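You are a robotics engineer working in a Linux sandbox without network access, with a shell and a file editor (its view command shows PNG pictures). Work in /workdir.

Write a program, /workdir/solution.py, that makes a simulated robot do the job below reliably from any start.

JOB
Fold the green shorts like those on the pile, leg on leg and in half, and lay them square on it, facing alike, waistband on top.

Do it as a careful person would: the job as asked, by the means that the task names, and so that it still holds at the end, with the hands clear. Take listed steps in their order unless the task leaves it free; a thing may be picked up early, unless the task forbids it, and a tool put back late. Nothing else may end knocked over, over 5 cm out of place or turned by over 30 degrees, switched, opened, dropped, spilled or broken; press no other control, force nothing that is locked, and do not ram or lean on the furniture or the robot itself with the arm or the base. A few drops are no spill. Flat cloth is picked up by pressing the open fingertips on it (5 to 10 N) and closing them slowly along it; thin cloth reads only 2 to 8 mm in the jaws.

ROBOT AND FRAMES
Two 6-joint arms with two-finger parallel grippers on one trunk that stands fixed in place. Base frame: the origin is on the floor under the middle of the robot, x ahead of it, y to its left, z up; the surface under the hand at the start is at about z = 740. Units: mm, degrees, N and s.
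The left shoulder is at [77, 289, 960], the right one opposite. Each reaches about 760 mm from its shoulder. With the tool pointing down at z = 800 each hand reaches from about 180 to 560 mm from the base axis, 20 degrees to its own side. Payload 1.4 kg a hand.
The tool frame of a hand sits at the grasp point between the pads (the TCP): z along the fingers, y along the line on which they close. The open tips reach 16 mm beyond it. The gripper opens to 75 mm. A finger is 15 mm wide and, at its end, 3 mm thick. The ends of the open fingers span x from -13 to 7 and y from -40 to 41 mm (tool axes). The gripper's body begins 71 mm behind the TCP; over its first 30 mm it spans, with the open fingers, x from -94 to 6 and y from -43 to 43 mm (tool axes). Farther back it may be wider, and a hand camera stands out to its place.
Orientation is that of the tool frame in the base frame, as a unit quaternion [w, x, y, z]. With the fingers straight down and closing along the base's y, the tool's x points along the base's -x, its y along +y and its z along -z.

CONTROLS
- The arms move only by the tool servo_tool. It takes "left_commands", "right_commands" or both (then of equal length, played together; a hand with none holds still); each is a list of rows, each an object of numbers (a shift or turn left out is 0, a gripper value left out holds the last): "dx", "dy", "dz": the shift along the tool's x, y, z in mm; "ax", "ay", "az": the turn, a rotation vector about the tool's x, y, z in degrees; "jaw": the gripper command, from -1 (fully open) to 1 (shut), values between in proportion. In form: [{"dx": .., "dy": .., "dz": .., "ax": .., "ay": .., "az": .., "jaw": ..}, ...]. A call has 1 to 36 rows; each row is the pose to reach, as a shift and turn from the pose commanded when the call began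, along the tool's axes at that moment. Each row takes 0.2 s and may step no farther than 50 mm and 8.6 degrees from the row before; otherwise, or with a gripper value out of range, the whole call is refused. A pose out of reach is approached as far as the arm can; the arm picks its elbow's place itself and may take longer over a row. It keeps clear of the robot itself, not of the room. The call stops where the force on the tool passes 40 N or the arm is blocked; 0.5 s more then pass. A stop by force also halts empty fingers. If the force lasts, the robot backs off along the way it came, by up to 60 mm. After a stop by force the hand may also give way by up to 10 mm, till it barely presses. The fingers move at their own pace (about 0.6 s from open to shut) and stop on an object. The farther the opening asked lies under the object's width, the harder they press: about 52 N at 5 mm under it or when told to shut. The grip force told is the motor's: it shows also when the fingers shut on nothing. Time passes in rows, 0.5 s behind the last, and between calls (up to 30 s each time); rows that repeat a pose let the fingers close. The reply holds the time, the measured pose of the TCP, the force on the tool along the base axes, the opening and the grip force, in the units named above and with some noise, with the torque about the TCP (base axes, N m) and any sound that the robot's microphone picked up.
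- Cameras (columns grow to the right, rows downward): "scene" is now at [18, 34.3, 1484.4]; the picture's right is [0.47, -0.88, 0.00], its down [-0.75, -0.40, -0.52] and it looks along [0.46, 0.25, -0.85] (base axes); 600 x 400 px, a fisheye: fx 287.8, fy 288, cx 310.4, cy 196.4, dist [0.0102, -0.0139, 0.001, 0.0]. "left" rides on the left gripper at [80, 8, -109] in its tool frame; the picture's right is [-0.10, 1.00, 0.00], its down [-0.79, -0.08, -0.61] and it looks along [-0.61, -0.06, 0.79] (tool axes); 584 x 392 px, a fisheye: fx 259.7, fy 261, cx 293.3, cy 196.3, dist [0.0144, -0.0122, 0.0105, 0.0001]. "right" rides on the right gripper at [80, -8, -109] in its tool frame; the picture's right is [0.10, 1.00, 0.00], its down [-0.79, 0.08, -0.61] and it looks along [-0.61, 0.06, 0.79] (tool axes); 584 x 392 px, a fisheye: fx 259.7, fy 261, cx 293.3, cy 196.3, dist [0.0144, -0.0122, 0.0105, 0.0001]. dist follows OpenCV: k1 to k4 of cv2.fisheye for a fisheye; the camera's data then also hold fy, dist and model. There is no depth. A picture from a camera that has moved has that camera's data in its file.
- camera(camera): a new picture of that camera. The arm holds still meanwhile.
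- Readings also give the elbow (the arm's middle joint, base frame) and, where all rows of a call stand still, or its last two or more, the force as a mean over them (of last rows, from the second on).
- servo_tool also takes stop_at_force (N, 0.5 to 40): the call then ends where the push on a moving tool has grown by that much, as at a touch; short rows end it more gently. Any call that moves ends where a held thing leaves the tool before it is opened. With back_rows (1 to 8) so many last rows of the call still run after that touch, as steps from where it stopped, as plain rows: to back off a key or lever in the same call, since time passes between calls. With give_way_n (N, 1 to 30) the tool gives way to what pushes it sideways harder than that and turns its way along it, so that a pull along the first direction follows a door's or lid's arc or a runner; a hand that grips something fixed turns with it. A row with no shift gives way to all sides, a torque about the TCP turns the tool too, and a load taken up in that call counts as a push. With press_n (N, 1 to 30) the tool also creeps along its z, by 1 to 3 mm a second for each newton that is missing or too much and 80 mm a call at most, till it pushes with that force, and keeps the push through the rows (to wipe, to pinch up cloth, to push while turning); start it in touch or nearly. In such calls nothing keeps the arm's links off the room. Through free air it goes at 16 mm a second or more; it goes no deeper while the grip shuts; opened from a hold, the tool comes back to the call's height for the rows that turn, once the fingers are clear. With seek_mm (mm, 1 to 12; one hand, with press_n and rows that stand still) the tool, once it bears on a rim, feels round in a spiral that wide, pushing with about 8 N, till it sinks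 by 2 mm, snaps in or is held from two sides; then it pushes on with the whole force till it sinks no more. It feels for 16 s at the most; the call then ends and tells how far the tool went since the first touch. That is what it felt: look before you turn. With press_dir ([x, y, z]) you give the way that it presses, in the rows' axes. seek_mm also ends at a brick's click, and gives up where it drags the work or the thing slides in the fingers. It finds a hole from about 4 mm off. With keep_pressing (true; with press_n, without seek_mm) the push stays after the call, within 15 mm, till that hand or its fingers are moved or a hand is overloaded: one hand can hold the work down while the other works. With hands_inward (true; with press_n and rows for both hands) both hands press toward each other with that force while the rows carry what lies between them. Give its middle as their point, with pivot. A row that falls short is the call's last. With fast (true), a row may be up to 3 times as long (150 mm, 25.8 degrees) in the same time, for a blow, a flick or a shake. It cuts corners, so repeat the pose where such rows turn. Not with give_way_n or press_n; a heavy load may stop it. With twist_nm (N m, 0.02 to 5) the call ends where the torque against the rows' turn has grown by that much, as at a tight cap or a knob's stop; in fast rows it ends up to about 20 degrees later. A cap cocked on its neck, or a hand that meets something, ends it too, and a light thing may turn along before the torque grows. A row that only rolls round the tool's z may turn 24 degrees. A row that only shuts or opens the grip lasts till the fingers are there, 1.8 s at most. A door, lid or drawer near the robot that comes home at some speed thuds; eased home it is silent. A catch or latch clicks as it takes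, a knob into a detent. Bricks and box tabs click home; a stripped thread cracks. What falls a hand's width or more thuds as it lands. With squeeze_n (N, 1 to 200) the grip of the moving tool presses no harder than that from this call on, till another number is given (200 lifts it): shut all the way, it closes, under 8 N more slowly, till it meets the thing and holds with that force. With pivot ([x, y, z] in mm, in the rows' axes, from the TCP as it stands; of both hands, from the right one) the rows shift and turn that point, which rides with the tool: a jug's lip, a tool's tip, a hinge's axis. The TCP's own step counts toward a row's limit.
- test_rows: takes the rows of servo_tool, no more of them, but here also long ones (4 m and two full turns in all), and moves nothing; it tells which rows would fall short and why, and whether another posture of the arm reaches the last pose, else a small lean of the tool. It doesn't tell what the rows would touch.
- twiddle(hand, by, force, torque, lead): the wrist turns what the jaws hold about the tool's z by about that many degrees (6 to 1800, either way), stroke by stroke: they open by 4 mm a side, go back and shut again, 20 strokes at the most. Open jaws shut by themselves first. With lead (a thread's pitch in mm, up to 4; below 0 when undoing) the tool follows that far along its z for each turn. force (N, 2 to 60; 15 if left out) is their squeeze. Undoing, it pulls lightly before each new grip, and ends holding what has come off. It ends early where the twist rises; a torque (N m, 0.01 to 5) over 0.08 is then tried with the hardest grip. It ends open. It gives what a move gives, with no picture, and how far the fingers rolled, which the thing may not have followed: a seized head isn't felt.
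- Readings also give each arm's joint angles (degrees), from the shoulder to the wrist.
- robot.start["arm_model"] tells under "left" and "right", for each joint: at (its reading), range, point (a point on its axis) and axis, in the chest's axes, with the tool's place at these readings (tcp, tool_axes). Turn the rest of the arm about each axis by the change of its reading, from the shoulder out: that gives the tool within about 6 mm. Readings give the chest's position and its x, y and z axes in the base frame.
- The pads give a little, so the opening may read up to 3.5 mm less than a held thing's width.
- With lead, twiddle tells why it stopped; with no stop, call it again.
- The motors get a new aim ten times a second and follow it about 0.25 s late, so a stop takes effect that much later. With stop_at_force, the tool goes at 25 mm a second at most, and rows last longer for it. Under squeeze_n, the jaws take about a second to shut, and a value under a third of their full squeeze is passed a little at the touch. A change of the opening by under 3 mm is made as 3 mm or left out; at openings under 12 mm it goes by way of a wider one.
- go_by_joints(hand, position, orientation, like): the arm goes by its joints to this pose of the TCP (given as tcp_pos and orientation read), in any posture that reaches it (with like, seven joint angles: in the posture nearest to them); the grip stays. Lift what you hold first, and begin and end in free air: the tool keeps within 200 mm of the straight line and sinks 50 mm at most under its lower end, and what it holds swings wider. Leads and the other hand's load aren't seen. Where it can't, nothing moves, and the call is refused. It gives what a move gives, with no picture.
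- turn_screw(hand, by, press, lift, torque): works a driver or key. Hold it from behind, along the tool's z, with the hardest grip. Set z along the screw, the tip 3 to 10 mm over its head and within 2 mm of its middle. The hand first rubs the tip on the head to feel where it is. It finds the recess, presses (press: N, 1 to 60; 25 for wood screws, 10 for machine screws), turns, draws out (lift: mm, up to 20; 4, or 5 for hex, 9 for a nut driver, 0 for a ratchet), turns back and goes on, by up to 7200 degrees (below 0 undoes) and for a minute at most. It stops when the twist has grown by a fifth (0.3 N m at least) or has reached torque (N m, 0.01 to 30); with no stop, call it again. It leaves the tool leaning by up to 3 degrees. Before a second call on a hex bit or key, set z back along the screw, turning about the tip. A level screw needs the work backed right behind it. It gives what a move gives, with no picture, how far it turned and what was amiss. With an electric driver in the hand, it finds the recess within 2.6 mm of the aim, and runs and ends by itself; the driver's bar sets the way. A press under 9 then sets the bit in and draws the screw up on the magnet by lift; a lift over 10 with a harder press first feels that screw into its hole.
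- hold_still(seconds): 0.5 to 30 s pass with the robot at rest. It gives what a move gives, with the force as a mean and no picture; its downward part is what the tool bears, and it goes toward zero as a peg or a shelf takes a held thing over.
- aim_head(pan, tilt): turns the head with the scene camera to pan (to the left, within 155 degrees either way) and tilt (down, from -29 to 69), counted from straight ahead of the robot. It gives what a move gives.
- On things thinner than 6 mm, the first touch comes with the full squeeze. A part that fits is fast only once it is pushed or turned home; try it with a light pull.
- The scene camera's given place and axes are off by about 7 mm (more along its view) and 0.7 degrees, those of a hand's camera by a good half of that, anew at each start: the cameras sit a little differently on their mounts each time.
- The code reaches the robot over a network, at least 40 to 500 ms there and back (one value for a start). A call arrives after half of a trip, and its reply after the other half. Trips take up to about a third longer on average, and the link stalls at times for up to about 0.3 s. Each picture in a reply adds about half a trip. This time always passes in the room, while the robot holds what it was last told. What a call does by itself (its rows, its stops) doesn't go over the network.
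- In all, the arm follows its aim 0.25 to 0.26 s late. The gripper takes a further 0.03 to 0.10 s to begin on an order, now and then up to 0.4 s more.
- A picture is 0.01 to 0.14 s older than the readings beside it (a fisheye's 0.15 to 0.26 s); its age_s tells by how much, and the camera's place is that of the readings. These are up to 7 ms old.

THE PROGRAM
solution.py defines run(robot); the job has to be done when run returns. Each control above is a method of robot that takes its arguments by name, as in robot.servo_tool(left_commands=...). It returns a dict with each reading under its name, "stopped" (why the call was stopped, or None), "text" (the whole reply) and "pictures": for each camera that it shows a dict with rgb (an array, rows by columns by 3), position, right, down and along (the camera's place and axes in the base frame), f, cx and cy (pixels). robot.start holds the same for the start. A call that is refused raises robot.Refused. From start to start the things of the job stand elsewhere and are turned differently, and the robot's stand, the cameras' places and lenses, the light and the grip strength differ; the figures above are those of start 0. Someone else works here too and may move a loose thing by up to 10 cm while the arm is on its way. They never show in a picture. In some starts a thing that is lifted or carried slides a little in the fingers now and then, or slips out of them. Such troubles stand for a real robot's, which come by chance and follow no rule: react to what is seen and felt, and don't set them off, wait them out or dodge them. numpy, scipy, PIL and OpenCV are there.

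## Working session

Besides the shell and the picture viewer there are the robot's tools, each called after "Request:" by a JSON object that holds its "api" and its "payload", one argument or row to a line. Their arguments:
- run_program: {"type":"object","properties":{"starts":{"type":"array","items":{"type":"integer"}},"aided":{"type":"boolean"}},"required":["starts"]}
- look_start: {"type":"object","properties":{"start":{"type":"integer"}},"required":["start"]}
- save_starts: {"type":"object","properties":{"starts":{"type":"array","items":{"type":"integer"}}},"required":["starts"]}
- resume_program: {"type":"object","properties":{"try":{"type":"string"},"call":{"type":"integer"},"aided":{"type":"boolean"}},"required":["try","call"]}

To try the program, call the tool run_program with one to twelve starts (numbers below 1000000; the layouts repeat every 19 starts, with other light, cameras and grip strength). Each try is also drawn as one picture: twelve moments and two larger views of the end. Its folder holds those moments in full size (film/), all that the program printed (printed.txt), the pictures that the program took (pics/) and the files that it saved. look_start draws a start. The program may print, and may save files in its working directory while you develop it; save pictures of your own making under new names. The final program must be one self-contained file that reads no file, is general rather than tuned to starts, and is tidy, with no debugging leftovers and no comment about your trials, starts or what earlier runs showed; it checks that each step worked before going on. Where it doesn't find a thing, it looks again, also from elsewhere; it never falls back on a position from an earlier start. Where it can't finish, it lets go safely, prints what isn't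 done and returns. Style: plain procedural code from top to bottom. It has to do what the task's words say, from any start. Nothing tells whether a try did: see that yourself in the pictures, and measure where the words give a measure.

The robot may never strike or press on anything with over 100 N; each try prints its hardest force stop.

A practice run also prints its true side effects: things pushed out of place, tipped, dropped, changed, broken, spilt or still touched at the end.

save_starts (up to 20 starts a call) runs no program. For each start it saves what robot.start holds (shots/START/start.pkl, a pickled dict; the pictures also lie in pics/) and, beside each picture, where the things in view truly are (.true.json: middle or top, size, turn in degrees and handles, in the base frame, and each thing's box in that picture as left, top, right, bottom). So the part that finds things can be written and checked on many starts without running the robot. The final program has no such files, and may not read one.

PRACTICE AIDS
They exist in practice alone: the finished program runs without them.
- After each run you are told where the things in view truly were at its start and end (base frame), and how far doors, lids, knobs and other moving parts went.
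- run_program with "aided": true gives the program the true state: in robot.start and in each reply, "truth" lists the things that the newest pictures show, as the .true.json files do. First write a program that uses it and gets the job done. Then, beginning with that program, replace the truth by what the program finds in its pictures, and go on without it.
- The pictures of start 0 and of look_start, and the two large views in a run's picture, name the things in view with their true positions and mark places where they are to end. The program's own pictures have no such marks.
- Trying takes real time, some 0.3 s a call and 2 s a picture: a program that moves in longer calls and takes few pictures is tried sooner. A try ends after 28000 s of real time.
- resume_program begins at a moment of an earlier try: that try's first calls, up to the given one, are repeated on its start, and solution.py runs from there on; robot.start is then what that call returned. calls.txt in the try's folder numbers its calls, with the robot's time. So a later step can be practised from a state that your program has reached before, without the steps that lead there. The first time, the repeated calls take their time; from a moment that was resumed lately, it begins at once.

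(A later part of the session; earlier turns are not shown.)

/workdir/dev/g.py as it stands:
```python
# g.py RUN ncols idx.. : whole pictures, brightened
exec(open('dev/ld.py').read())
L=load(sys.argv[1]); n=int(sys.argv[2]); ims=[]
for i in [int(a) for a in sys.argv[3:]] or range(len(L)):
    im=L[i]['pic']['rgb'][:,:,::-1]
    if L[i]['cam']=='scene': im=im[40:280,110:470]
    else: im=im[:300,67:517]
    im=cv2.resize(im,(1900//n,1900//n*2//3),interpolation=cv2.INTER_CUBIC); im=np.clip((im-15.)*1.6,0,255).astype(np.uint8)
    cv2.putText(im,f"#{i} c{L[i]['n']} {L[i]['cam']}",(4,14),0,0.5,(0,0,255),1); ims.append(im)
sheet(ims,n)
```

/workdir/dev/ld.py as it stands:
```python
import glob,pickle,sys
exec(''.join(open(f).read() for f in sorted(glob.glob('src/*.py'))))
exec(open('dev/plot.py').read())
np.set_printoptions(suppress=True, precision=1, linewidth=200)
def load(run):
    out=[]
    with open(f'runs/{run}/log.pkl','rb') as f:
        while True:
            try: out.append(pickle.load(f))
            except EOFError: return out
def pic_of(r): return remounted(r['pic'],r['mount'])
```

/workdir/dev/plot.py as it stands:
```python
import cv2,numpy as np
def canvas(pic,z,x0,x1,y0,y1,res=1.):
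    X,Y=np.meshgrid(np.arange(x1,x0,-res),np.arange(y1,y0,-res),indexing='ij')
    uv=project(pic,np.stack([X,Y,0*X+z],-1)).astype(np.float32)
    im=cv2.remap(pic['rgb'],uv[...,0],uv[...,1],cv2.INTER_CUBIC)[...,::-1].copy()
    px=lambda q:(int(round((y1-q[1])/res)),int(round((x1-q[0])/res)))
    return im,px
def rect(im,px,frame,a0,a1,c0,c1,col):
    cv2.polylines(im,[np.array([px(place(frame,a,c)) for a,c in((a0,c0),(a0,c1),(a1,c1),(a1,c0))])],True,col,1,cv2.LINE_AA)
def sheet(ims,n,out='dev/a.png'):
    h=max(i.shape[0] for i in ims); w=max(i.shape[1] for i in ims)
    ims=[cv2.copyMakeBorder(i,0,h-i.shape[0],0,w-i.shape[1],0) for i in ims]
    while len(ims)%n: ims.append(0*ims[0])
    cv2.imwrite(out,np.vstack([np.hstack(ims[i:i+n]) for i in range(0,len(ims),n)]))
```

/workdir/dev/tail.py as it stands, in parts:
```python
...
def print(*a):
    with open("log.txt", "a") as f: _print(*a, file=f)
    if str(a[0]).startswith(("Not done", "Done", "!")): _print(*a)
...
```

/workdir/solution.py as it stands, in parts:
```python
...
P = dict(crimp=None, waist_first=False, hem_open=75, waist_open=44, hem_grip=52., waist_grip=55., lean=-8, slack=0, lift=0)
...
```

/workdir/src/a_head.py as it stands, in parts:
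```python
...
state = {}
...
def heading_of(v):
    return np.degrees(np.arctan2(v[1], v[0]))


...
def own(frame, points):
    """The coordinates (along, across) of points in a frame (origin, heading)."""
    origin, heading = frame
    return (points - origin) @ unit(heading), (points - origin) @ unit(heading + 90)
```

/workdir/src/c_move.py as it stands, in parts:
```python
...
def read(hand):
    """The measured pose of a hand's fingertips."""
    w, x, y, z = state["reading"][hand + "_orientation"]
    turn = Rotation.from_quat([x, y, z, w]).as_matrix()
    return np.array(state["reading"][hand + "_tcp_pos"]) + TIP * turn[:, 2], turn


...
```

View /workdir/dev/a.png

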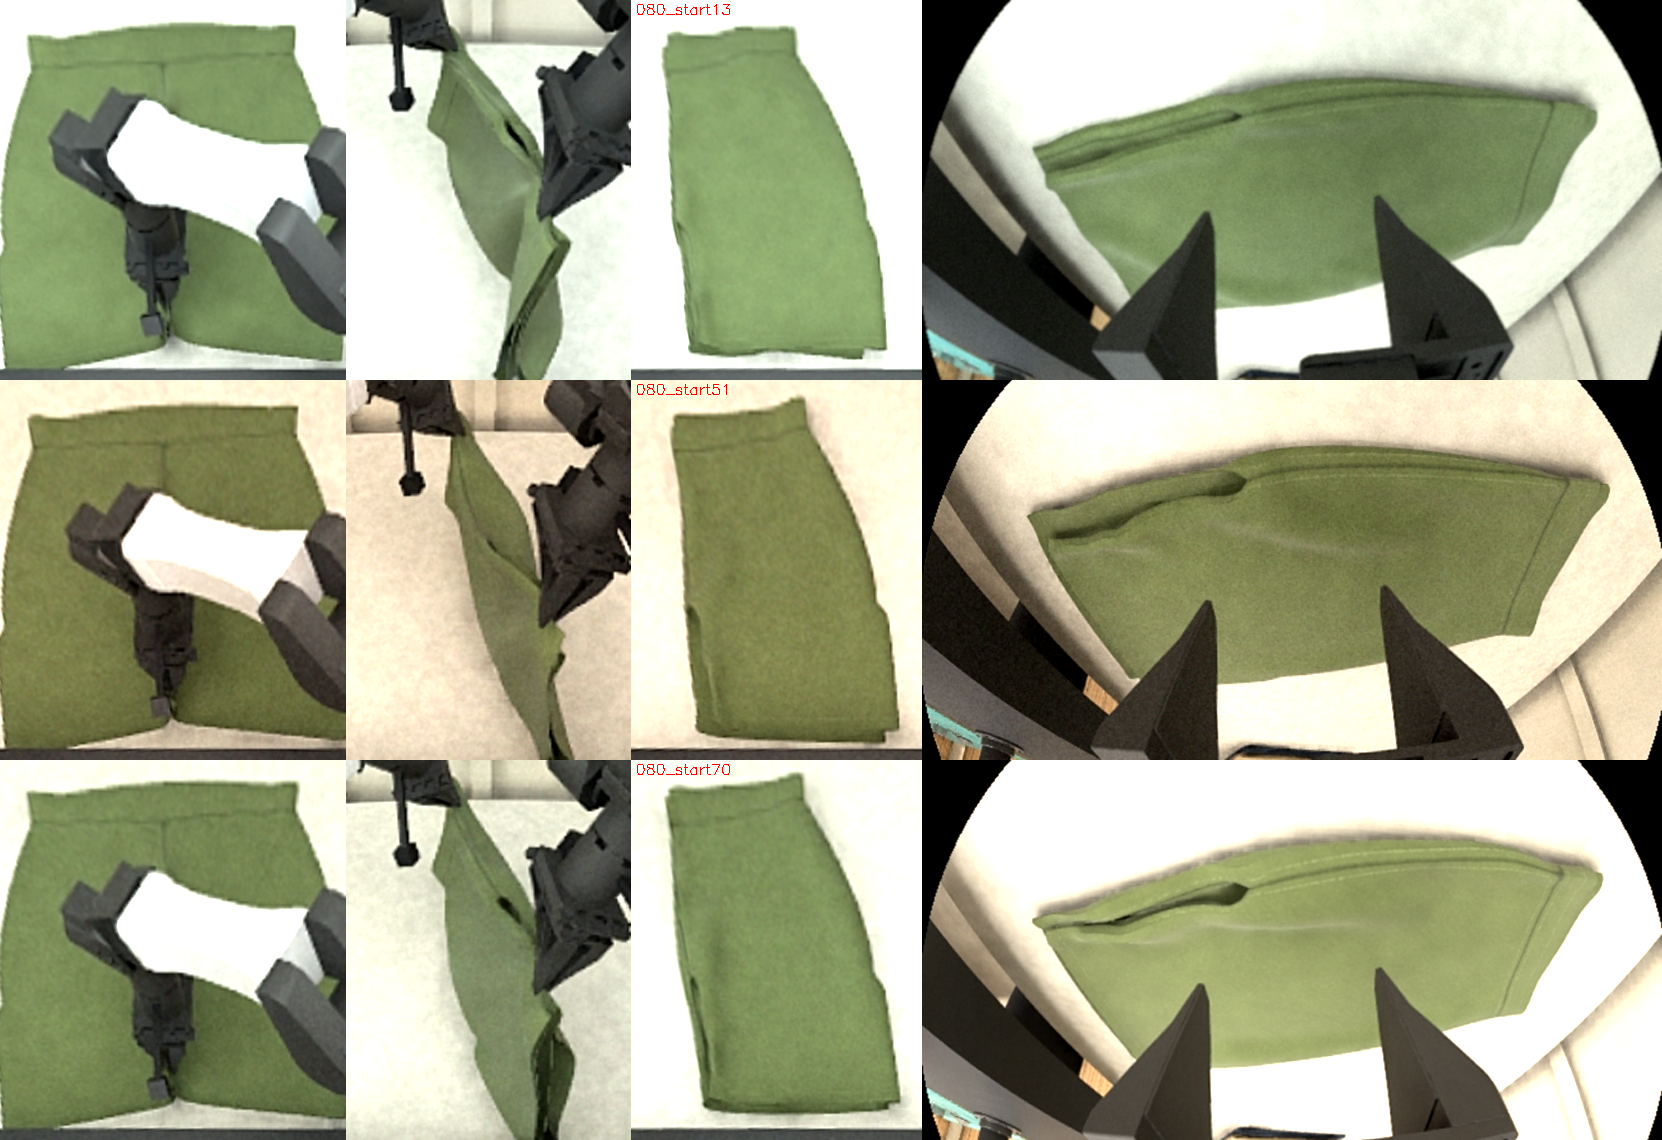

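```bash
cd /workdir; cat > dev/h1.py <<'E'
# h1.py PREFIXES : true corners in the hang, in the frame of the line of grips
exec(open('dev/ld.py').read())
for pre in sys.argv[1].split(','):
  for d in sorted(glob.glob(f'runs/{pre}*')):
    for r in load(d[5:]):
        if r['stage']=='lay_leg_on_leg' and r['cam']=='scene':
            state['reading']=r['reading']; l,h=read('left')[0],read('right')[0]
            t=[t for t in r['truth'] if t['name']=='green shorts']
            if not t: continue
            t=t[0]; P=np.array([*t['own_corners'],t['neck']],float); a,c=own((l,heading_of(l-h)),P)
            print(d[5:].ljust(13),'L',l.round(),'R',h.round(),'span %.0f'%np.linalg.norm(l-h),' '.join(f'{n}({x:.0f},{y:.0f},{z:.0f})' for n,x,y,z in zip(('hemB','hemT','waiT','waiB','neck'),a,c,P[:,2])))
E
python3 dev/h1.py 080,060,056,065,070,071,074; grep -A12 "===== take_hems" runs/080_start70/log.txt | cut -c1-200;  sed -n '/===== take_hems/,/lay_leg/p' runs/080_start51/log.txt | grep -v TRUTH | cut -c1-200
```

```text
080_start13   L [615.  30. 959.] R [ 281.  -63. 1047.] span 357 hemB(-417,60,807) hemT(-453,16,815) waiT(14,-33,788) waiB(0,46,788) neck(53,7,967)
080_start51   L [615.  24. 969.] R [ 272.  -60. 1026.] span 358 hemB(-468,0,794) hemT(-455,-42,793) waiT(29,-26,793) waiB(19,25,789) neck(53,13,976)
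080_start70   L [613.  22. 965.] R [ 276.  -56. 1025.] span 352 hemB(-460,18,795) hemT(-455,-23,793) waiT(29,-18,788) waiB(25,42,790) neck(58,11,973)
060_start1    L [616.  52. 783.] R [265.  49. 826.] span 353 hemB(-441,216,744) hemT(-438,-227,743) waiT(52,-166,746) waiB(50,169,753) neck(61,-2,792)
060_start1    L [619.  43. 876.] R [266.  13. 919.] span 357 hemB(-457,114,744) hemT(-455,-133,744) waiT(38,-104,742) waiB(36,103,747) neck(62,-5,876)
060_start1    L [614.  25. 964.] R [ 273.  -57. 1028.] span 357 hemB(-447,-30,784) hemT(-439,-56,779) waiT(29,-29,790) waiB(26,29,781) neck(61,-3,962)
060_start1    L [ 93. 592. 998.] R [  93. -593.  996.] span 1186 hemB(-579,-124,741) hemT(-609,-142,741) waiT(-454,-599,764) waiB(-454,-597,743) neck(-272,-583,747)
056_start13   L [611. 137. 785.] R [262. 124. 820.] span 351 hemB(-451,209,755) hemT(-449,-210,745) waiT(43,-164,745) waiB(38,162,751) neck(50,7,806)
056_start13   L [616. 102. 886.] R [269.  65. 913.] span 349 hemB(-449,123,747) hemT(-453,-114,743) waiT(38,-83,741) waiB(41,78,743) neck(53,2,908)
056_start13   L [618.  19. 980.] R [ 278.  -57. 1025.] span 351 hemB(-446,31,786) hemT(-429,-12,788) waiT(29,-5,812) waiB(28,54,818) neck(41,13,1002)
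056_start13   L [ 93. 594. 996.] R [  92. -594.  994.] span 1188 hemB(-589,-120,741) hemT(-606,-130,749) waiT(-463,-587,762) waiB(-448,-584,742) neck(-271,-570,748)
065_start2    L [610.  21. 962.] R [ 262.  -60. 1028.] span 364 hemB(-455,40,785) hemT(-456,3,795) waiT(12,-36,786) waiB(17,34,784) neck(54,8,966)
065_start2    L [ 92. 594. 996.] R [  91. -593.  997.] span 1187 hemB(-594,-132,741) hemT(-608,-129,757) waiT(-464,-595,759) waiB(-447,-589,742) neck(-269,-576,750)
070_start2    L [616.  25. 957.] R [ 282.  -59. 1025.] span 350 hemB(-460,28,800) hemT(-467,-10,810) waiT(21,-26,780) waiB(26,37,780) neck(55,9,964)
070_start2    L [ 92. 595. 997.] R [  92. -593.  997.] span 1188 hemB(-581,-125,741) hemT(-591,-119,760) waiT(-468,-593,756) waiB(-446,-582,741) neck(-273,-578,752)
071_start13   L [615.  23. 985.] R [ 281.  -59. 1023.] span 347 hemB(-452,41,795) hemT(-457,3,800) waiT(34,-15,812) waiB(38,41,814) neck(51,6,1000)
071_start13   L [ 96. 595. 995.] R [  92. -594.  996.] span 1189 hemB(-552,-120,741) hemT(-595,-122,742) waiT(-461,-594,760) waiB(-443,-584,741) neck(-267,-575,749)
074_start2    L [610.  21. 964.] R [ 264.  -59. 1024.] span 361 hemB(-449,-22,776) hemT(-395,-3,770) waiT(8,-35,781) waiB(3,17,784) neck(45,1,968)
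===== take_hems after call 24
  25 servo t=38.4 [5s] R [276 128 816] [ 2 -4  1] F=[0 1 0] M=0.02 w=75.1 g=0  
  26 look#7 right
      hand_error [3.8, 1.1, 11.7, -0.0, 0.1, 0.0]
  27 servo t=39.5 [1s] R [274 129 775] [ 1 -4  0] F=[-2 -3 -1] M=0.03 w=75.1 g=0  
  28 servo t=40.9 [5s] R [272 124 744] [ 1 -5 -1] F=[-1 -1 10] M=-0.22 w=74.9 g=0  
  29 servo t=41.6 [4s] R [272 123 745] [ 1 -5  0] F=[ 2  4 12] M=0.51 w=74.9 g=0  
  30 servo t=42.4 [4s] R [270 124 744] [ 1 -5 -1] F=[-3 -4  9] M=0.25 w=75.1 g=0  
  31 servo t=43.2 [4s] R [270 124 744] [ 1 -6 -1] F=[-2 -3 10] M=-0.20 w=74.9 g=0  
  32 servo t=44.0 [4s] R [270 124 744] [ 1 -6 -1] F=[-2 -3  9] M=-0.23 w=74.9 g=0  
  33 look#8 right
        TRUTH green shorts {'centre': [458, 136, 742], 'top_z': 757, 'own_corners': [[214, 439, 744], [241, -187, 744], [702, -45, 745], [683, 334, 750]], 'neck': [697, 147, 742]}
      slit_near [3.5, 8.5, 48.6]
===== take_hems after call 4
   5 servo t=13.7 [6s] R [269 125 819] [ 2 -7  0] F=[-4 -5  0] M=-0.04 w=74.9 g=0  
   6 look#2 right
      hand_error [-1.7, 3.1, -4.0, -0.1, -0.1, 0.1]
   7 servo t=15.1 [1s] R [266 127 776] [ 2 -7  0] F=[-2 -2  0] M=0.03 w=74.9 g=0  
   8 servo t=16.7 [9s] R [269 126 744] [ 2 -7 -1] F=[-2 -5 10] M=-0.00 w=74.9 g=0  
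   9 look#3 right
      slit_near [4.1, 4.8, 58.3]
  10 servo t=19.6 [23s] R [269 124 744] [ 2 -7 -1] F=[-1 -4 10] M=0.11 w=20.2 g=1  
  11 servo t=20.7 [8s] R [267 122 763] [ 1 -8 -2] F=[-1 -2 -1] M=0.03 w=20.2 g=0  
  12 servo t=21.8 [1s] R [266 131 766] [ 1 -7 -1] F=[-1 -1  0] M=-0.00 w=44.2 g=0  
  13 servo t=23.3 [5s] R [270 133 745] [ 2 -7 -1] F=[1 1 9] M=0.00 w=44.2 g=0  
  14 look#4 right
      slit_near [2.6, -1.2, 11.3]
  15 servo t=25.0 [10s] R [270 133 744] [ 2 -6  0] F=[ 0 -1 11] M=0.05 w=34.6 g=2  
  16 servo t=26.1 [9s] R [265 128 765] [ 2 -8 -1] F=[ 3  2 -2] M=0.03 w=34.2 g=0  
  17 servo t=27.2 [1s] R [264 130 763] [ 2 -8 -1] F=[-1  0  0] M=-0.01 w=44.2 g=0  
  18 servo t=28.8 [6s] R [268 130 744] [ 2 -7 -1] F=[-1 -2  9] M=-0.01 w=44.2 g=0  
  19 look#5 right
      slit_near [4.1, 1.7, 3.7]
  20 servo t=31.6 [17s] R [269 131 745] [ 2 -7  0] F=[ 0  0 10] M=-0.01 w=18.6 g=2  
  21 servo t=37.3 [26s] R [268 133 744] [ 2 -7  0] F=[0 1 9] M=0.04 w=0.0 g=10  
  22 servo t=38.5 [6s] R [267 132 747] [ 2 -8  0] F=[-2 -3  1] M=-0.02 w=0.0 g=9  
  23 servo t=39.6 [5s] R [267 133 747] [ 2 -7  0] F=[2 2 1] M=0.02 w=29.8 g=0  
  24 servo t=40.7 [5s] R [263 125 763] [ 1 -9 -2] F=[-1  0 -2] M=-0.03 w=30.1 g=0  
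  25 servo t=41.8 [2s] R [265 133 768] [ 1 -8  0] F=[-1 -2  0] M=-0.03 w=44.2 g=0  
  26 servo t=43.3 [4s] R [266 133 744] [ 2 -7 -1] F=[-2 -2  9] M=-0.05 w=44.2 g=0  
  27 look#6 right
      slit_near [2.9, 0.0, 0.0]
  28 servo t=45.5 [12s] R [267 134 744] [ 2 -7  0] F=[ 1  0 12] M=0.00 w=18.2 g=2  
  29 servo t=47.0 [10s] R [267 136 745] [ 2 -7  0] F=[ 1  2 10] M=0.03 w=3.2 g=60  
  30 servo t=48.1 [7s] R [267 136 747] [ 2 -7  1] F=[3 4 3] M=0.08 w=3.2 g=60  
  31 look#7 scene
  32 servo t=50.5 [12s] R [257 134 773] [  1 -11  36] F=[ 2  2 -1] M=0.10 w=3.2 g=60  
  33 servo t=55.6 [26s] L [636 145 806] [ 2 28 -1] F=[ 4 -1 -1] M=-0.00 w=74.9 g=0  
  34 look#8 left
      hand_error [-1.3, -1.5, 3.4, 0.0, -0.0, -0.1]
  35 look#9 left
      seam_offset -5.5
      seam_offset -4.5
      centre_seam -4.5
  36 servo t=57.4 [6s] L [636 139 777] [ 2 28 -1] F=[-3  2  0] M=0.04 w=44.2 g=0  
  37 servo t=59.3 [10s] L [624 140 744] [ 1 25  1] F=[-3  1 12] M=0.07 w=44.2 g=0  
  38 servo t=61.4 [11s] L [627 139 744] [ 1 25  0] F=[-3  1 11] M=0.02 w=18.2 g=2  
  39 servo t=62.8 [9s] L [627 139 744] [ 1 26  0] F=[-4  1 12] M=-0.02 w=4.5 g=43  
  40 servo t=64.0 [8s] L [629 139 747] [ 1 26  0] F=[-6  1  4] M=0.03 w=4.2 g=42  
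===== lay_leg_on_leg after call 40
```

```bash
cd /workdir; sed -n '/===== crimp/,/lay_leg/p' runs/080_start70/log.txt | grep -v "TRUTH fol"| cut -c1-200; python3 dev/g.py 080_start70 4 3 4 5 8 9 10 11 12
```

```text
===== crimp_seam after call 4
   5 servo t=11.9 [4s] L [535 140 818] [ 1  6 -1] F=[-1  0  0] M=0.04 w=75.1 g=0  
   6 look#2 left
      hand_error [3.8, -1.9, 5.7, 0.0, 0.1, 0.0]
   7 servo t=13.0 [1s] L [536 142 779] [ 2  6 -1] F=[1 0 0] M=0.01 w=36.0 g=0  
   8 servo t=14.4 [5s] L [527 144 742] [1 4 0] F=[1 0 8] M=0.04 w=36.0 g=0  
   9 look#3 left
        TRUTH green shorts {'centre': [456, 137, 742], 'top_z': 758, 'own_corners': [[204, 443, 746], [233, -191, 746], [706, -50, 746], [688, 342, 750]], 'neck': [698, 148, 742]}
      seam_offset -5.5
  10 servo t=15.5 [8s] L [526 144 762] [1 3 0] F=[-1  0 -1] M=0.04 w=36.0 g=0  
  11 servo t=16.4 [1s] L [533 138 768] [1 5 0] F=[2 0 0] M=0.02 w=36.0 g=0  
  12 servo t=17.8 [5s] L [526 140 742] [1 4 0] F=[-4  1  9] M=0.03 w=36.0 g=0  
  13 look#4 left
        TRUTH green shorts {'centre': [456, 137, 742], 'top_z': 757, 'own_corners': [[204, 443, 745], [233, -191, 745], [706, -51, 746], [688, 343, 750]], 'neck': [698, 148, 742]}
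      seam_offset -2.5
  14 servo t=18.9 [7s] L [523 141 759] [1 3 1] F=[ 0  1 -2] M=-0.02 w=36.0 g=0  
  15 servo t=20.0 [2s] L [527 137 759] [1 4 0] F=[-2  0  0] M=-0.01 w=36.0 g=0  
  16 servo t=21.4 [5s] L [527 137 742] [1 4 0] F=[-4  2  8] M=0.06 w=36.0 g=0  
  17 look#5 left
        TRUTH green shorts {'centre': [456, 137, 742], 'top_z': 757, 'own_corners': [[204, 443, 745], [233, -191, 744], [706, -51, 745], [688, 343, 750]], 'neck': [697, 148, 742]}
      seam_offset 1.5
  18 servo t=22.9 [9s] L [528 137 742] [1 4 0] F=[-4  1  9] M=-0.00 w=19.8 g=2  
  19 servo t=24.1 [9s] L [528 136 742] [1 4 0] F=[3 0 9] M=-0.02 w=4.1 g=57  
  20 servo t=25.0 [9s] L [529 136 745] [1 4 0] F=[ 3 -1  1] M=-0.03 w=4.1 g=56  
  21 servo t=26.4 [12s] L [529 136 745] [1 4 0] F=[2 0 0] M=-0.02 w=20.2 g=0  
  22 servo t=27.6 [5s] L [529 135 809] [1 6 0] F=[-2  1 -2] M=0.02 w=20.2 g=0  
  23 servo t=32.2 [4s] L [ 89 596 996] [75  0  0] F=[-1  0  0] M=0.00 w=74.9 g=0  
  24 look#6 scene
        TRUTH green shorts {'centre': [458, 136, 742], 'top_z': 757, 'own_corners': [[214, 440, 744], [241, -187, 744], [702, -45, 745], [683, 334, 750]], 'neck': [697, 147, 742]}
      open_shorts {'frame': [[694.8, 145.4, 746.0], 1.4], 'length': 476.0, 'width': 623.3, 'gap': 48.2, 'hem': [271.1, 127.0, 740.0], 'waist': [639.8, 144.0, 740.0]}
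===== take_hems after call 24
  25 servo t=38.4 [5s] R [276 128 816] [ 2 -4  1] F=[0 1 0] M=0.02 w=75.1 g=0  
  26 look#7 right
      hand_error [3.8, 1.1, 11.7, -0.0, 0.1, 0.0]
  27 servo t=39.5 [1s] R [274 129 775] [ 1 -4  0] F=[-2 -3 -1] M=0.03 w=75.1 g=0  
  28 servo t=40.9 [5s] R [272 124 744] [ 1 -5 -1] F=[-1 -1 10] M=-0.22 w=74.9 g=0  
  29 servo t=41.6 [4s] R [272 123 745] [ 1 -5  0] F=[ 2  4 12] M=0.51 w=74.9 g=0  
  30 servo t=42.4 [4s] R [270 124 744] [ 1 -5 -1] F=[-3 -4  9] M=0.25 w=75.1 g=0  
  31 servo t=43.2 [4s] R [270 124 744] [ 1 -6 -1] F=[-2 -3 10] M=-0.20 w=74.9 g=0  
  32 servo t=44.0 [4s] R [270 124 744] [ 1 -6 -1] F=[-2 -3  9] M=-0.23 w=74.9 g=0  
  33 look#8 right
        TRUTH green shorts {'centre': [458, 136, 742], 'top_z': 757, 'own_corners': [[214, 439, 744], [241, -187, 744], [702, -45, 745], [683, 334, 750]], 'neck': [697, 147, 742]}
      slit_near [3.5, 8.5, 48.6]
  34 servo t=46.3 [13s] R [270 126 744] [ 1 -6 -1] F=[ 0 -1 10] M=0.03 w=28.3 g=1  
  35 servo t=47.2 [5s] R [266 119 760] [ 1 -7 -2] F=[-1 -1  0] M=-0.04 w=28.1 g=0  
  36 servo t=48.2 [1s] R [269 139 775] [ 1 -5  1] F=[0 2 1] M=-0.00 w=43.9 g=0  
  37 servo t=49.6 [4s] R [270 132 745] [ 1 -5 -1] F=[ 0 -1  9] M=-0.14 w=43.9 g=0  
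  38 servo t=50.4 [5s] R [270 132 744] [ 1 -5  0] F=[ 2  2 12] M=0.26 w=43.9 g=0  
  39 servo t=51.1 [4s] R [269 133 744] [ 1 -6  0] F=[-3 -4  9] M=0.00 w=43.9 g=0  
  40 look#9 right
        TRUTH green shorts {'centre': [452, 136, 743], 'top_z': 757, 'own_corners': [[191, 411, 744], [217, -158, 743], [699, -50, 745], [680, 338, 750]], 'neck': [697, 148, 742]}
      slit_near [4.9, -0.1, 2.9]
  41 servo t=53.7 [18s] R [269 134 744] [ 1 -5  0] F=[ 0 -1 10] M=0.00 w=17.5 g=2  
  42 servo t=55.0 [8s] R [270 135 744] [ 1 -6  0] F=[-1 -3  8] M=-0.00 w=0.0 g=30  
  43 servo t=56.0 [6s] R [270 136 747] [ 1 -6  0] F=[-1 -2  2] M=-0.01 w=0.0 g=29  
  44 servo t=57.0 [4s] R [269 136 746] [ 1 -5  0] F=[1 1 3] M=-0.05 w=29.9 g=0  
  45 servo t=58.0 [4s] R [267 132 763] [ 1 -6 -1] F=[ 3  4 -2] M=0.01 w=30.1 g=0  
  46 servo t=58.9 [4s] R [267 133 761] [ 1 -6 -1] F=[-1 -2  0] M=-0.04 w=43.9 g=0  
  47 servo t=60.3 [5s] R [271 133 744] [ 1 -5 -1] F=[-1 -1 10] M=0.01 w=43.9 g=0  
  48 look#10 right
        TRUTH green shorts {'centre': [447, 136, 743], 'top_z': 763, 'own_corners': [[179, 389, 743], [205, -138, 743], [692, -52, 745], [671, 341, 750]], 'neck': [695, 147, 742]}
      slit_near [-2.9, 1.0, 0.8]
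  49 servo t=63.0 [14s] R [270 134 744] [ 1 -5  0] F=[-2 -2 10] M=0.05 w=18.4 g=3  
  50 servo t=64.4 [8s] R [271 135 744] [ 1 -5  0] F=[ 0  0 11] M=0.04 w=3.8 g=42  
  51 servo t=65.4 [5s] R [269 136 746] [ 1 -5  0] F=[ 0 -2  4] M=0.09 w=3.8 g=41  
  52 look#11 scene
        TRUTH green shorts {'centre': [446, 136, 743], 'top_z': 768, 'own_corners': [[177, 376, 750], [201, -122, 751], [689, -52, 745], [669, 341, 751]], 'neck': [695, 147, 742]}
  53 servo t=67.4 [11s] R [258 133 773] [  1 -11  36] F=[ 2  2 -2] M=0.08 w=3.6 g=41  
  54 servo t=72.5 [26s] L [629 144 807] [ 1 28  0] F=[ 4 -1  0] M=0.04 w=74.9 g=0  
  55 look#12 left
        TRUTH green shorts {'centre': [432, 133, 745], 'top_z': 796, 'own_corners': [[162, 365, 749], [186, -119, 748], [675, -53, 745], [652, 336, 752]], 'neck': [684, 146, 742]}
      seam_offset 1.5
      seam_offset -3.0
      centre_seam -3.0
  56 servo t=73.9 [7s] L [630 137 774] [ 1 28  0] F=[-7  2  0] M=0.02 w=43.9 g=0  
  57 servo t=75.7 [10s] L [619 139 744] [ 1 25  1] F=[-4  1 11] M=0.11 w=43.9 g=0  
  58 servo t=77.5 [9s] L [621 137 744] [ 1 25  1] F=[ 0  0 14] M=0.01 w=18.0 g=2  
  59 servo t=78.7 [7s] L [621 138 744] [ 1 25  1] F=[-4  1 12] M=0.02 w=4.1 g=48  
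  60 servo t=79.8 [10s] L [623 139 747] [ 1 26  0] F=[-3  0  4] M=0.03 w=4.1 g=48  
===== lay_leg_on_leg after call 60
```

View /workdir/dev/a.png

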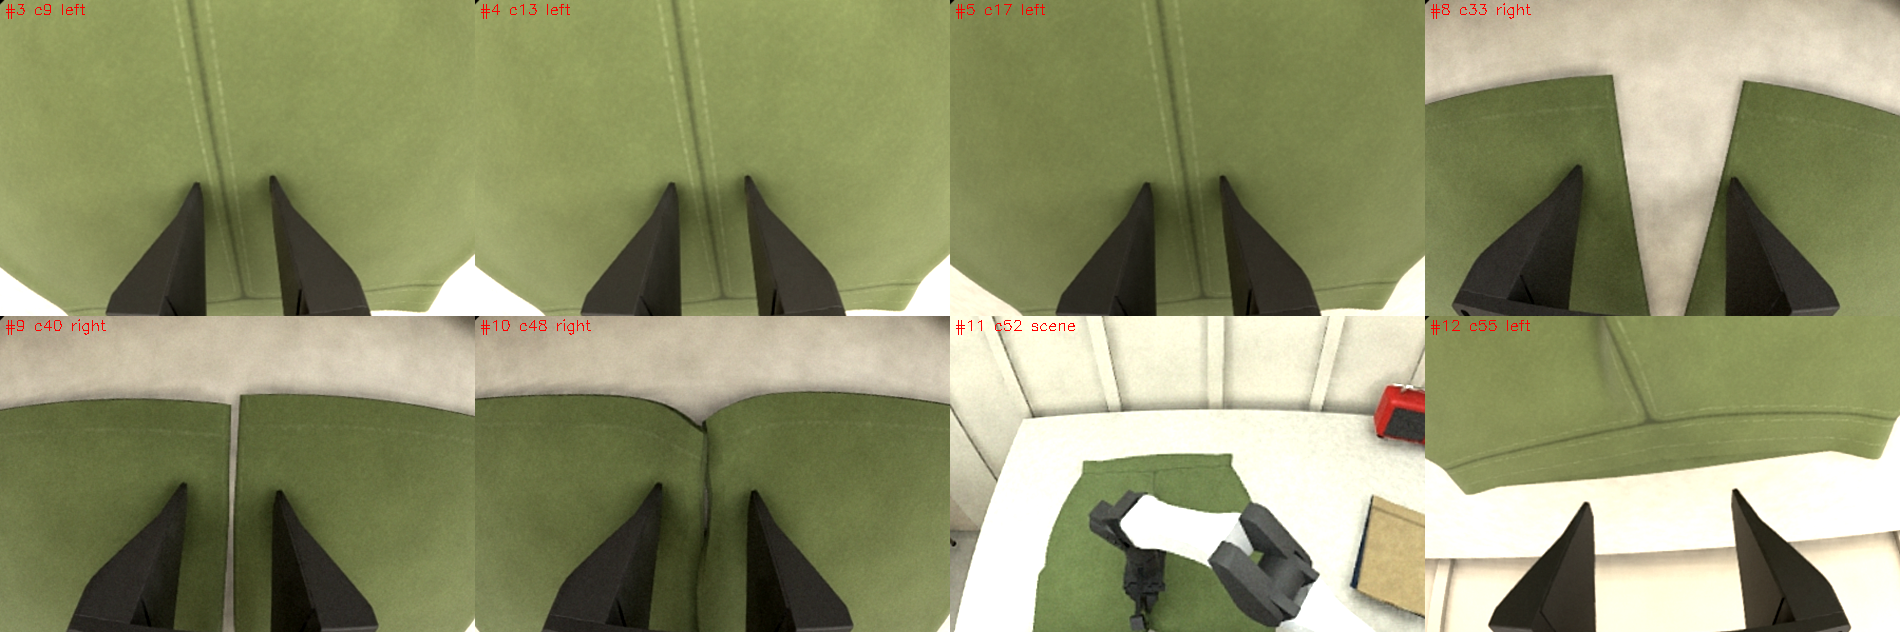

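```bash
cd /workdir; sed -n '/===== take_hems/,$p' runs/080_start13/log.txt | grep -v "TRUTH fol"| cut -c1-330 | tail -32
```

```text
        TRUTH green shorts {'centre': [444, 138, 744], 'top_z': 782, 'own_corners': [[173, 376, 745], [197, -115, 752], [687, -51, 745], [666, 341, 751]], 'neck': [695, 148, 742]}
  41 servo t=60.8 [10s] R [259 146 808] [  2 -12  39] F=[ 3  3 -2] M=0.14 w=3.4 g=46  
  42 servo t=65.9 [25s] L [629 154 803] [ 2 26  0] F=[-5  2  0] M=0.02 w=74.7 g=0  
  43 look#11 left
        TRUTH green shorts {'centre': [424, 140, 750], 'top_z': 832, 'own_corners': [[155, 362, 748], [166, -88, 752], [657, -51, 745], [646, 336, 752]], 'neck': [679, 147, 742]}
      seam_offset -7.5
      seam_offset -10.0
      centre_seam -10.0
  44 servo t=67.4 [6s] L [628 149 768] [ 2 25  0] F=[4 0 1] M=-0.02 w=46.7 g=0  
  45 servo t=69.3 [10s] L [618 150 743] [ 2 22  1] F=[-7  2 12] M=0.22 w=43.7 g=0  
  46 servo t=70.2 [4s] L [619 152 743] [ 2 23  0] F=[-1  0 16] M=-0.13 w=43.7 g=0  
  47 servo t=71.4 [7s] L [620 152 753] [ 2 24  0] F=[-4  0  0] M=-0.05 w=43.7 g=0  
  48 servo t=72.5 [6s] L [632 140 769] [ 3 26 -2] F=[-2  2  1] M=-0.01 w=43.7 g=0  
  49 servo t=74.3 [10s] L [619 140 743] [ 1 23  0] F=[-7  2 13] M=-0.13 w=43.9 g=0  
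  50 servo t=76.1 [10s] L [621 141 743] [ 2 24  0] F=[-4  1 16] M=-0.07 w=19.2 g=2  
  51 servo t=77.5 [8s] L [621 140 744] [ 2 24  0] F=[-4  1 13] M=-0.02 w=4.6 g=56  
  52 servo t=78.8 [8s] L [623 140 747] [ 2 24 -1] F=[-4  2  6] M=-0.04 w=4.4 g=56  
===== lay_leg_on_leg after call 52
  53 servo t=82.3 [20s] L [615  30 959] [ 10  33 -33] F=[-5  2 -3] M=-0.06 w=4.2 g=54 | R [ 281  -63 1047] [11 -3 29] F=[ 1  0 -3] M=-0.02 w=3.4 g=46  
  54 look#12 scene
        TRUTH green shorts {'centre': [424, -29, 903], 'top_z': 1068, 'own_corners': [[197, -23, 807], [174, -75, 815], [637, 1, 788], [603, 74, 788]], 'neck': [664, 50, 967]}
  55 servo t=87.7 [28s] L [619 310 761] [ 10  29 -29] F=[-3 -1  0] M=0.00 w=4.2 g=54 | R [271 248 810] [10 -2 27] F=[-3 -5  1] M=0.01 w=3.4 g=46  
  56 servo t=88.7 [7s] L [620 311 761] [ 10  29 -30] F=[-2  0  2] M=-0.04 w=36.1 g=0 | R [271 249 804] [10 -2 27] F=[1 1 0] M=0.05 w=35.5 g=0  
  57 servo t=91.1 [7s] L [614 347 828] [  9  29 -10] F=[ 0  0 -2] M=0.03 w=36.1 g=0 | R [263 268 879] [ 8  9 27] F=[0 0 0] M=-0.05 w=35.5 g=0  
  58 servo t=98.2 [6s] L [ 94 598 995] [75  1  0] F=[-1  1  0] M=0.03 w=75.0 g=0 | R [  91 -594  993] [-76  -3   1] F=[-1  1 -2] M=0.00 w=74.5 g=0  
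===== flatten_crease after call 58
  59 look#13 scene
        TRUTH green shorts {'centre': [441, 191, 747], 'top_z': 763, 'own_corners': [[202, 58, 741], [215, 8, 744], [686, 142, 745], [604, 231, 747]], 'neck': [671, 331, 746]}
      leg_on_leg_in {'frame': [[668.6, 332.6, 0.0], 3.0], 'length': 476.6, 'width': 299.4}
  60 servo t=104.0 [4s] L [422 299 832] [-86  17   0] F=[0 0 0] M=0.01 w=75.0 g=0  
  61 look#14 left
Not done: end of experiment
```

View /workdir/runs/080_start13/film.png

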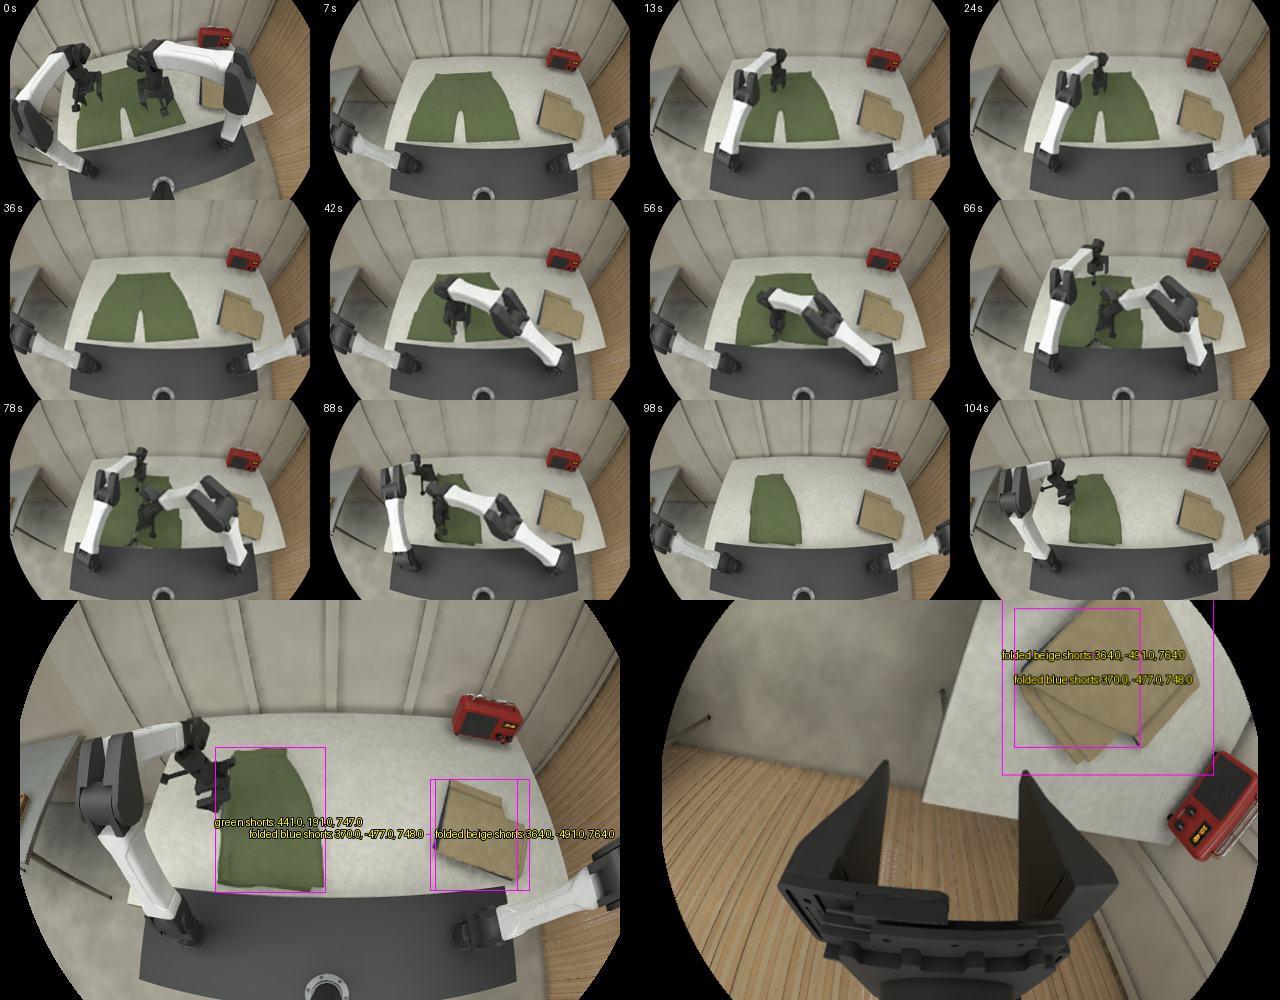

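```bash
cd /workdir; sed -n '/===== take_hems/,$p' runs/080_start13/log.txt | grep -v "TRUTH"| cut -c1-420 | head -24; sed -n '35,42p' runs/080_start13/calls.txt | cut -c1-600
```

```text
===== take_hems after call 26
  27 servo t=42.1 [5s] R [274 126 815] [ 2 -4  0] F=[-2 -4  0] M=0.00 w=75.0 g=0  
  28 look#7 right
      hand_error [2.3, 1.6, 1.1, -0.0, 0.0, 0.1]
  29 servo t=43.3 [1s] R [272 130 776] [ 2 -4  1] F=[-1  0  1] M=0.02 w=75.0 g=0  
  30 servo t=44.8 [5s] R [270 125 744] [ 2 -4 -1] F=[-1  0 10] M=0.01 w=75.0 g=0  
  31 look#8 right
      slit_near [3.7, 6.7, 49.7]
  32 servo t=47.3 [14s] R [270 125 744] [ 2 -4 -1] F=[ 0 -1 10] M=0.06 w=27.4 g=1  
  33 servo t=48.3 [6s] R [268 124 765] [ 2 -6 -2] F=[-1 -2  0] M=0.01 w=27.2 g=0  
  34 servo t=49.3 [1s] R [272 137 773] [ 2 -4  0] F=[-2 -4  1] M=-0.01 w=74.7 g=0  
  35 servo t=50.8 [4s] R [272 132 744] [ 2 -4 -1] F=[-1 -2  9] M=-0.05 w=74.7 g=0  
  36 look#9 right
      slit_near [2.0, -0.9, 2.6]
  37 servo t=56.3 [33s] R [271 136 748] [ 2 -5  0] F=[0 2 0] M=0.02 w=18.1 g=0 stopped in row 11 (right hand): the held thing left the tool; the commanded pose is now the measured one TEXT stopped in row 11 (right hand): the held thing left the tool; the commanded pose is now the measured one
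  38 servo t=57.6 [7s] R [272 135 748] [ 2 -4  0] F=[-1 -2  1] M=-0.01 w=3.4 g=46  
  39 servo t=58.7 [6s] R [273 141 765] [ 2 -5  1] F=[4 5 0] M=0.05 w=3.4 g=46  
  40 look#10 scene
  41 servo t=60.8 [10s] R [259 146 808] [  2 -12  39] F=[ 3  3 -2] M=0.14 w=3.4 g=46  
  42 servo t=65.9 [25s] L [629 154 803] [ 2 26  0] F=[-5  2  0] M=0.02 w=74.7 g=0  
  43 look#11 left
      seam_offset -7.5
      seam_offset -10.0
      centre_seam -10.0
35 50.8 s servo_tool
36 50.9 s camera
37 56.3 s servo_tool
38 57.6 s servo_tool
39 58.7 s servo_tool
40 58.8 s camera
41 60.8 s servo_tool
42 65.9 s servo_tool
```

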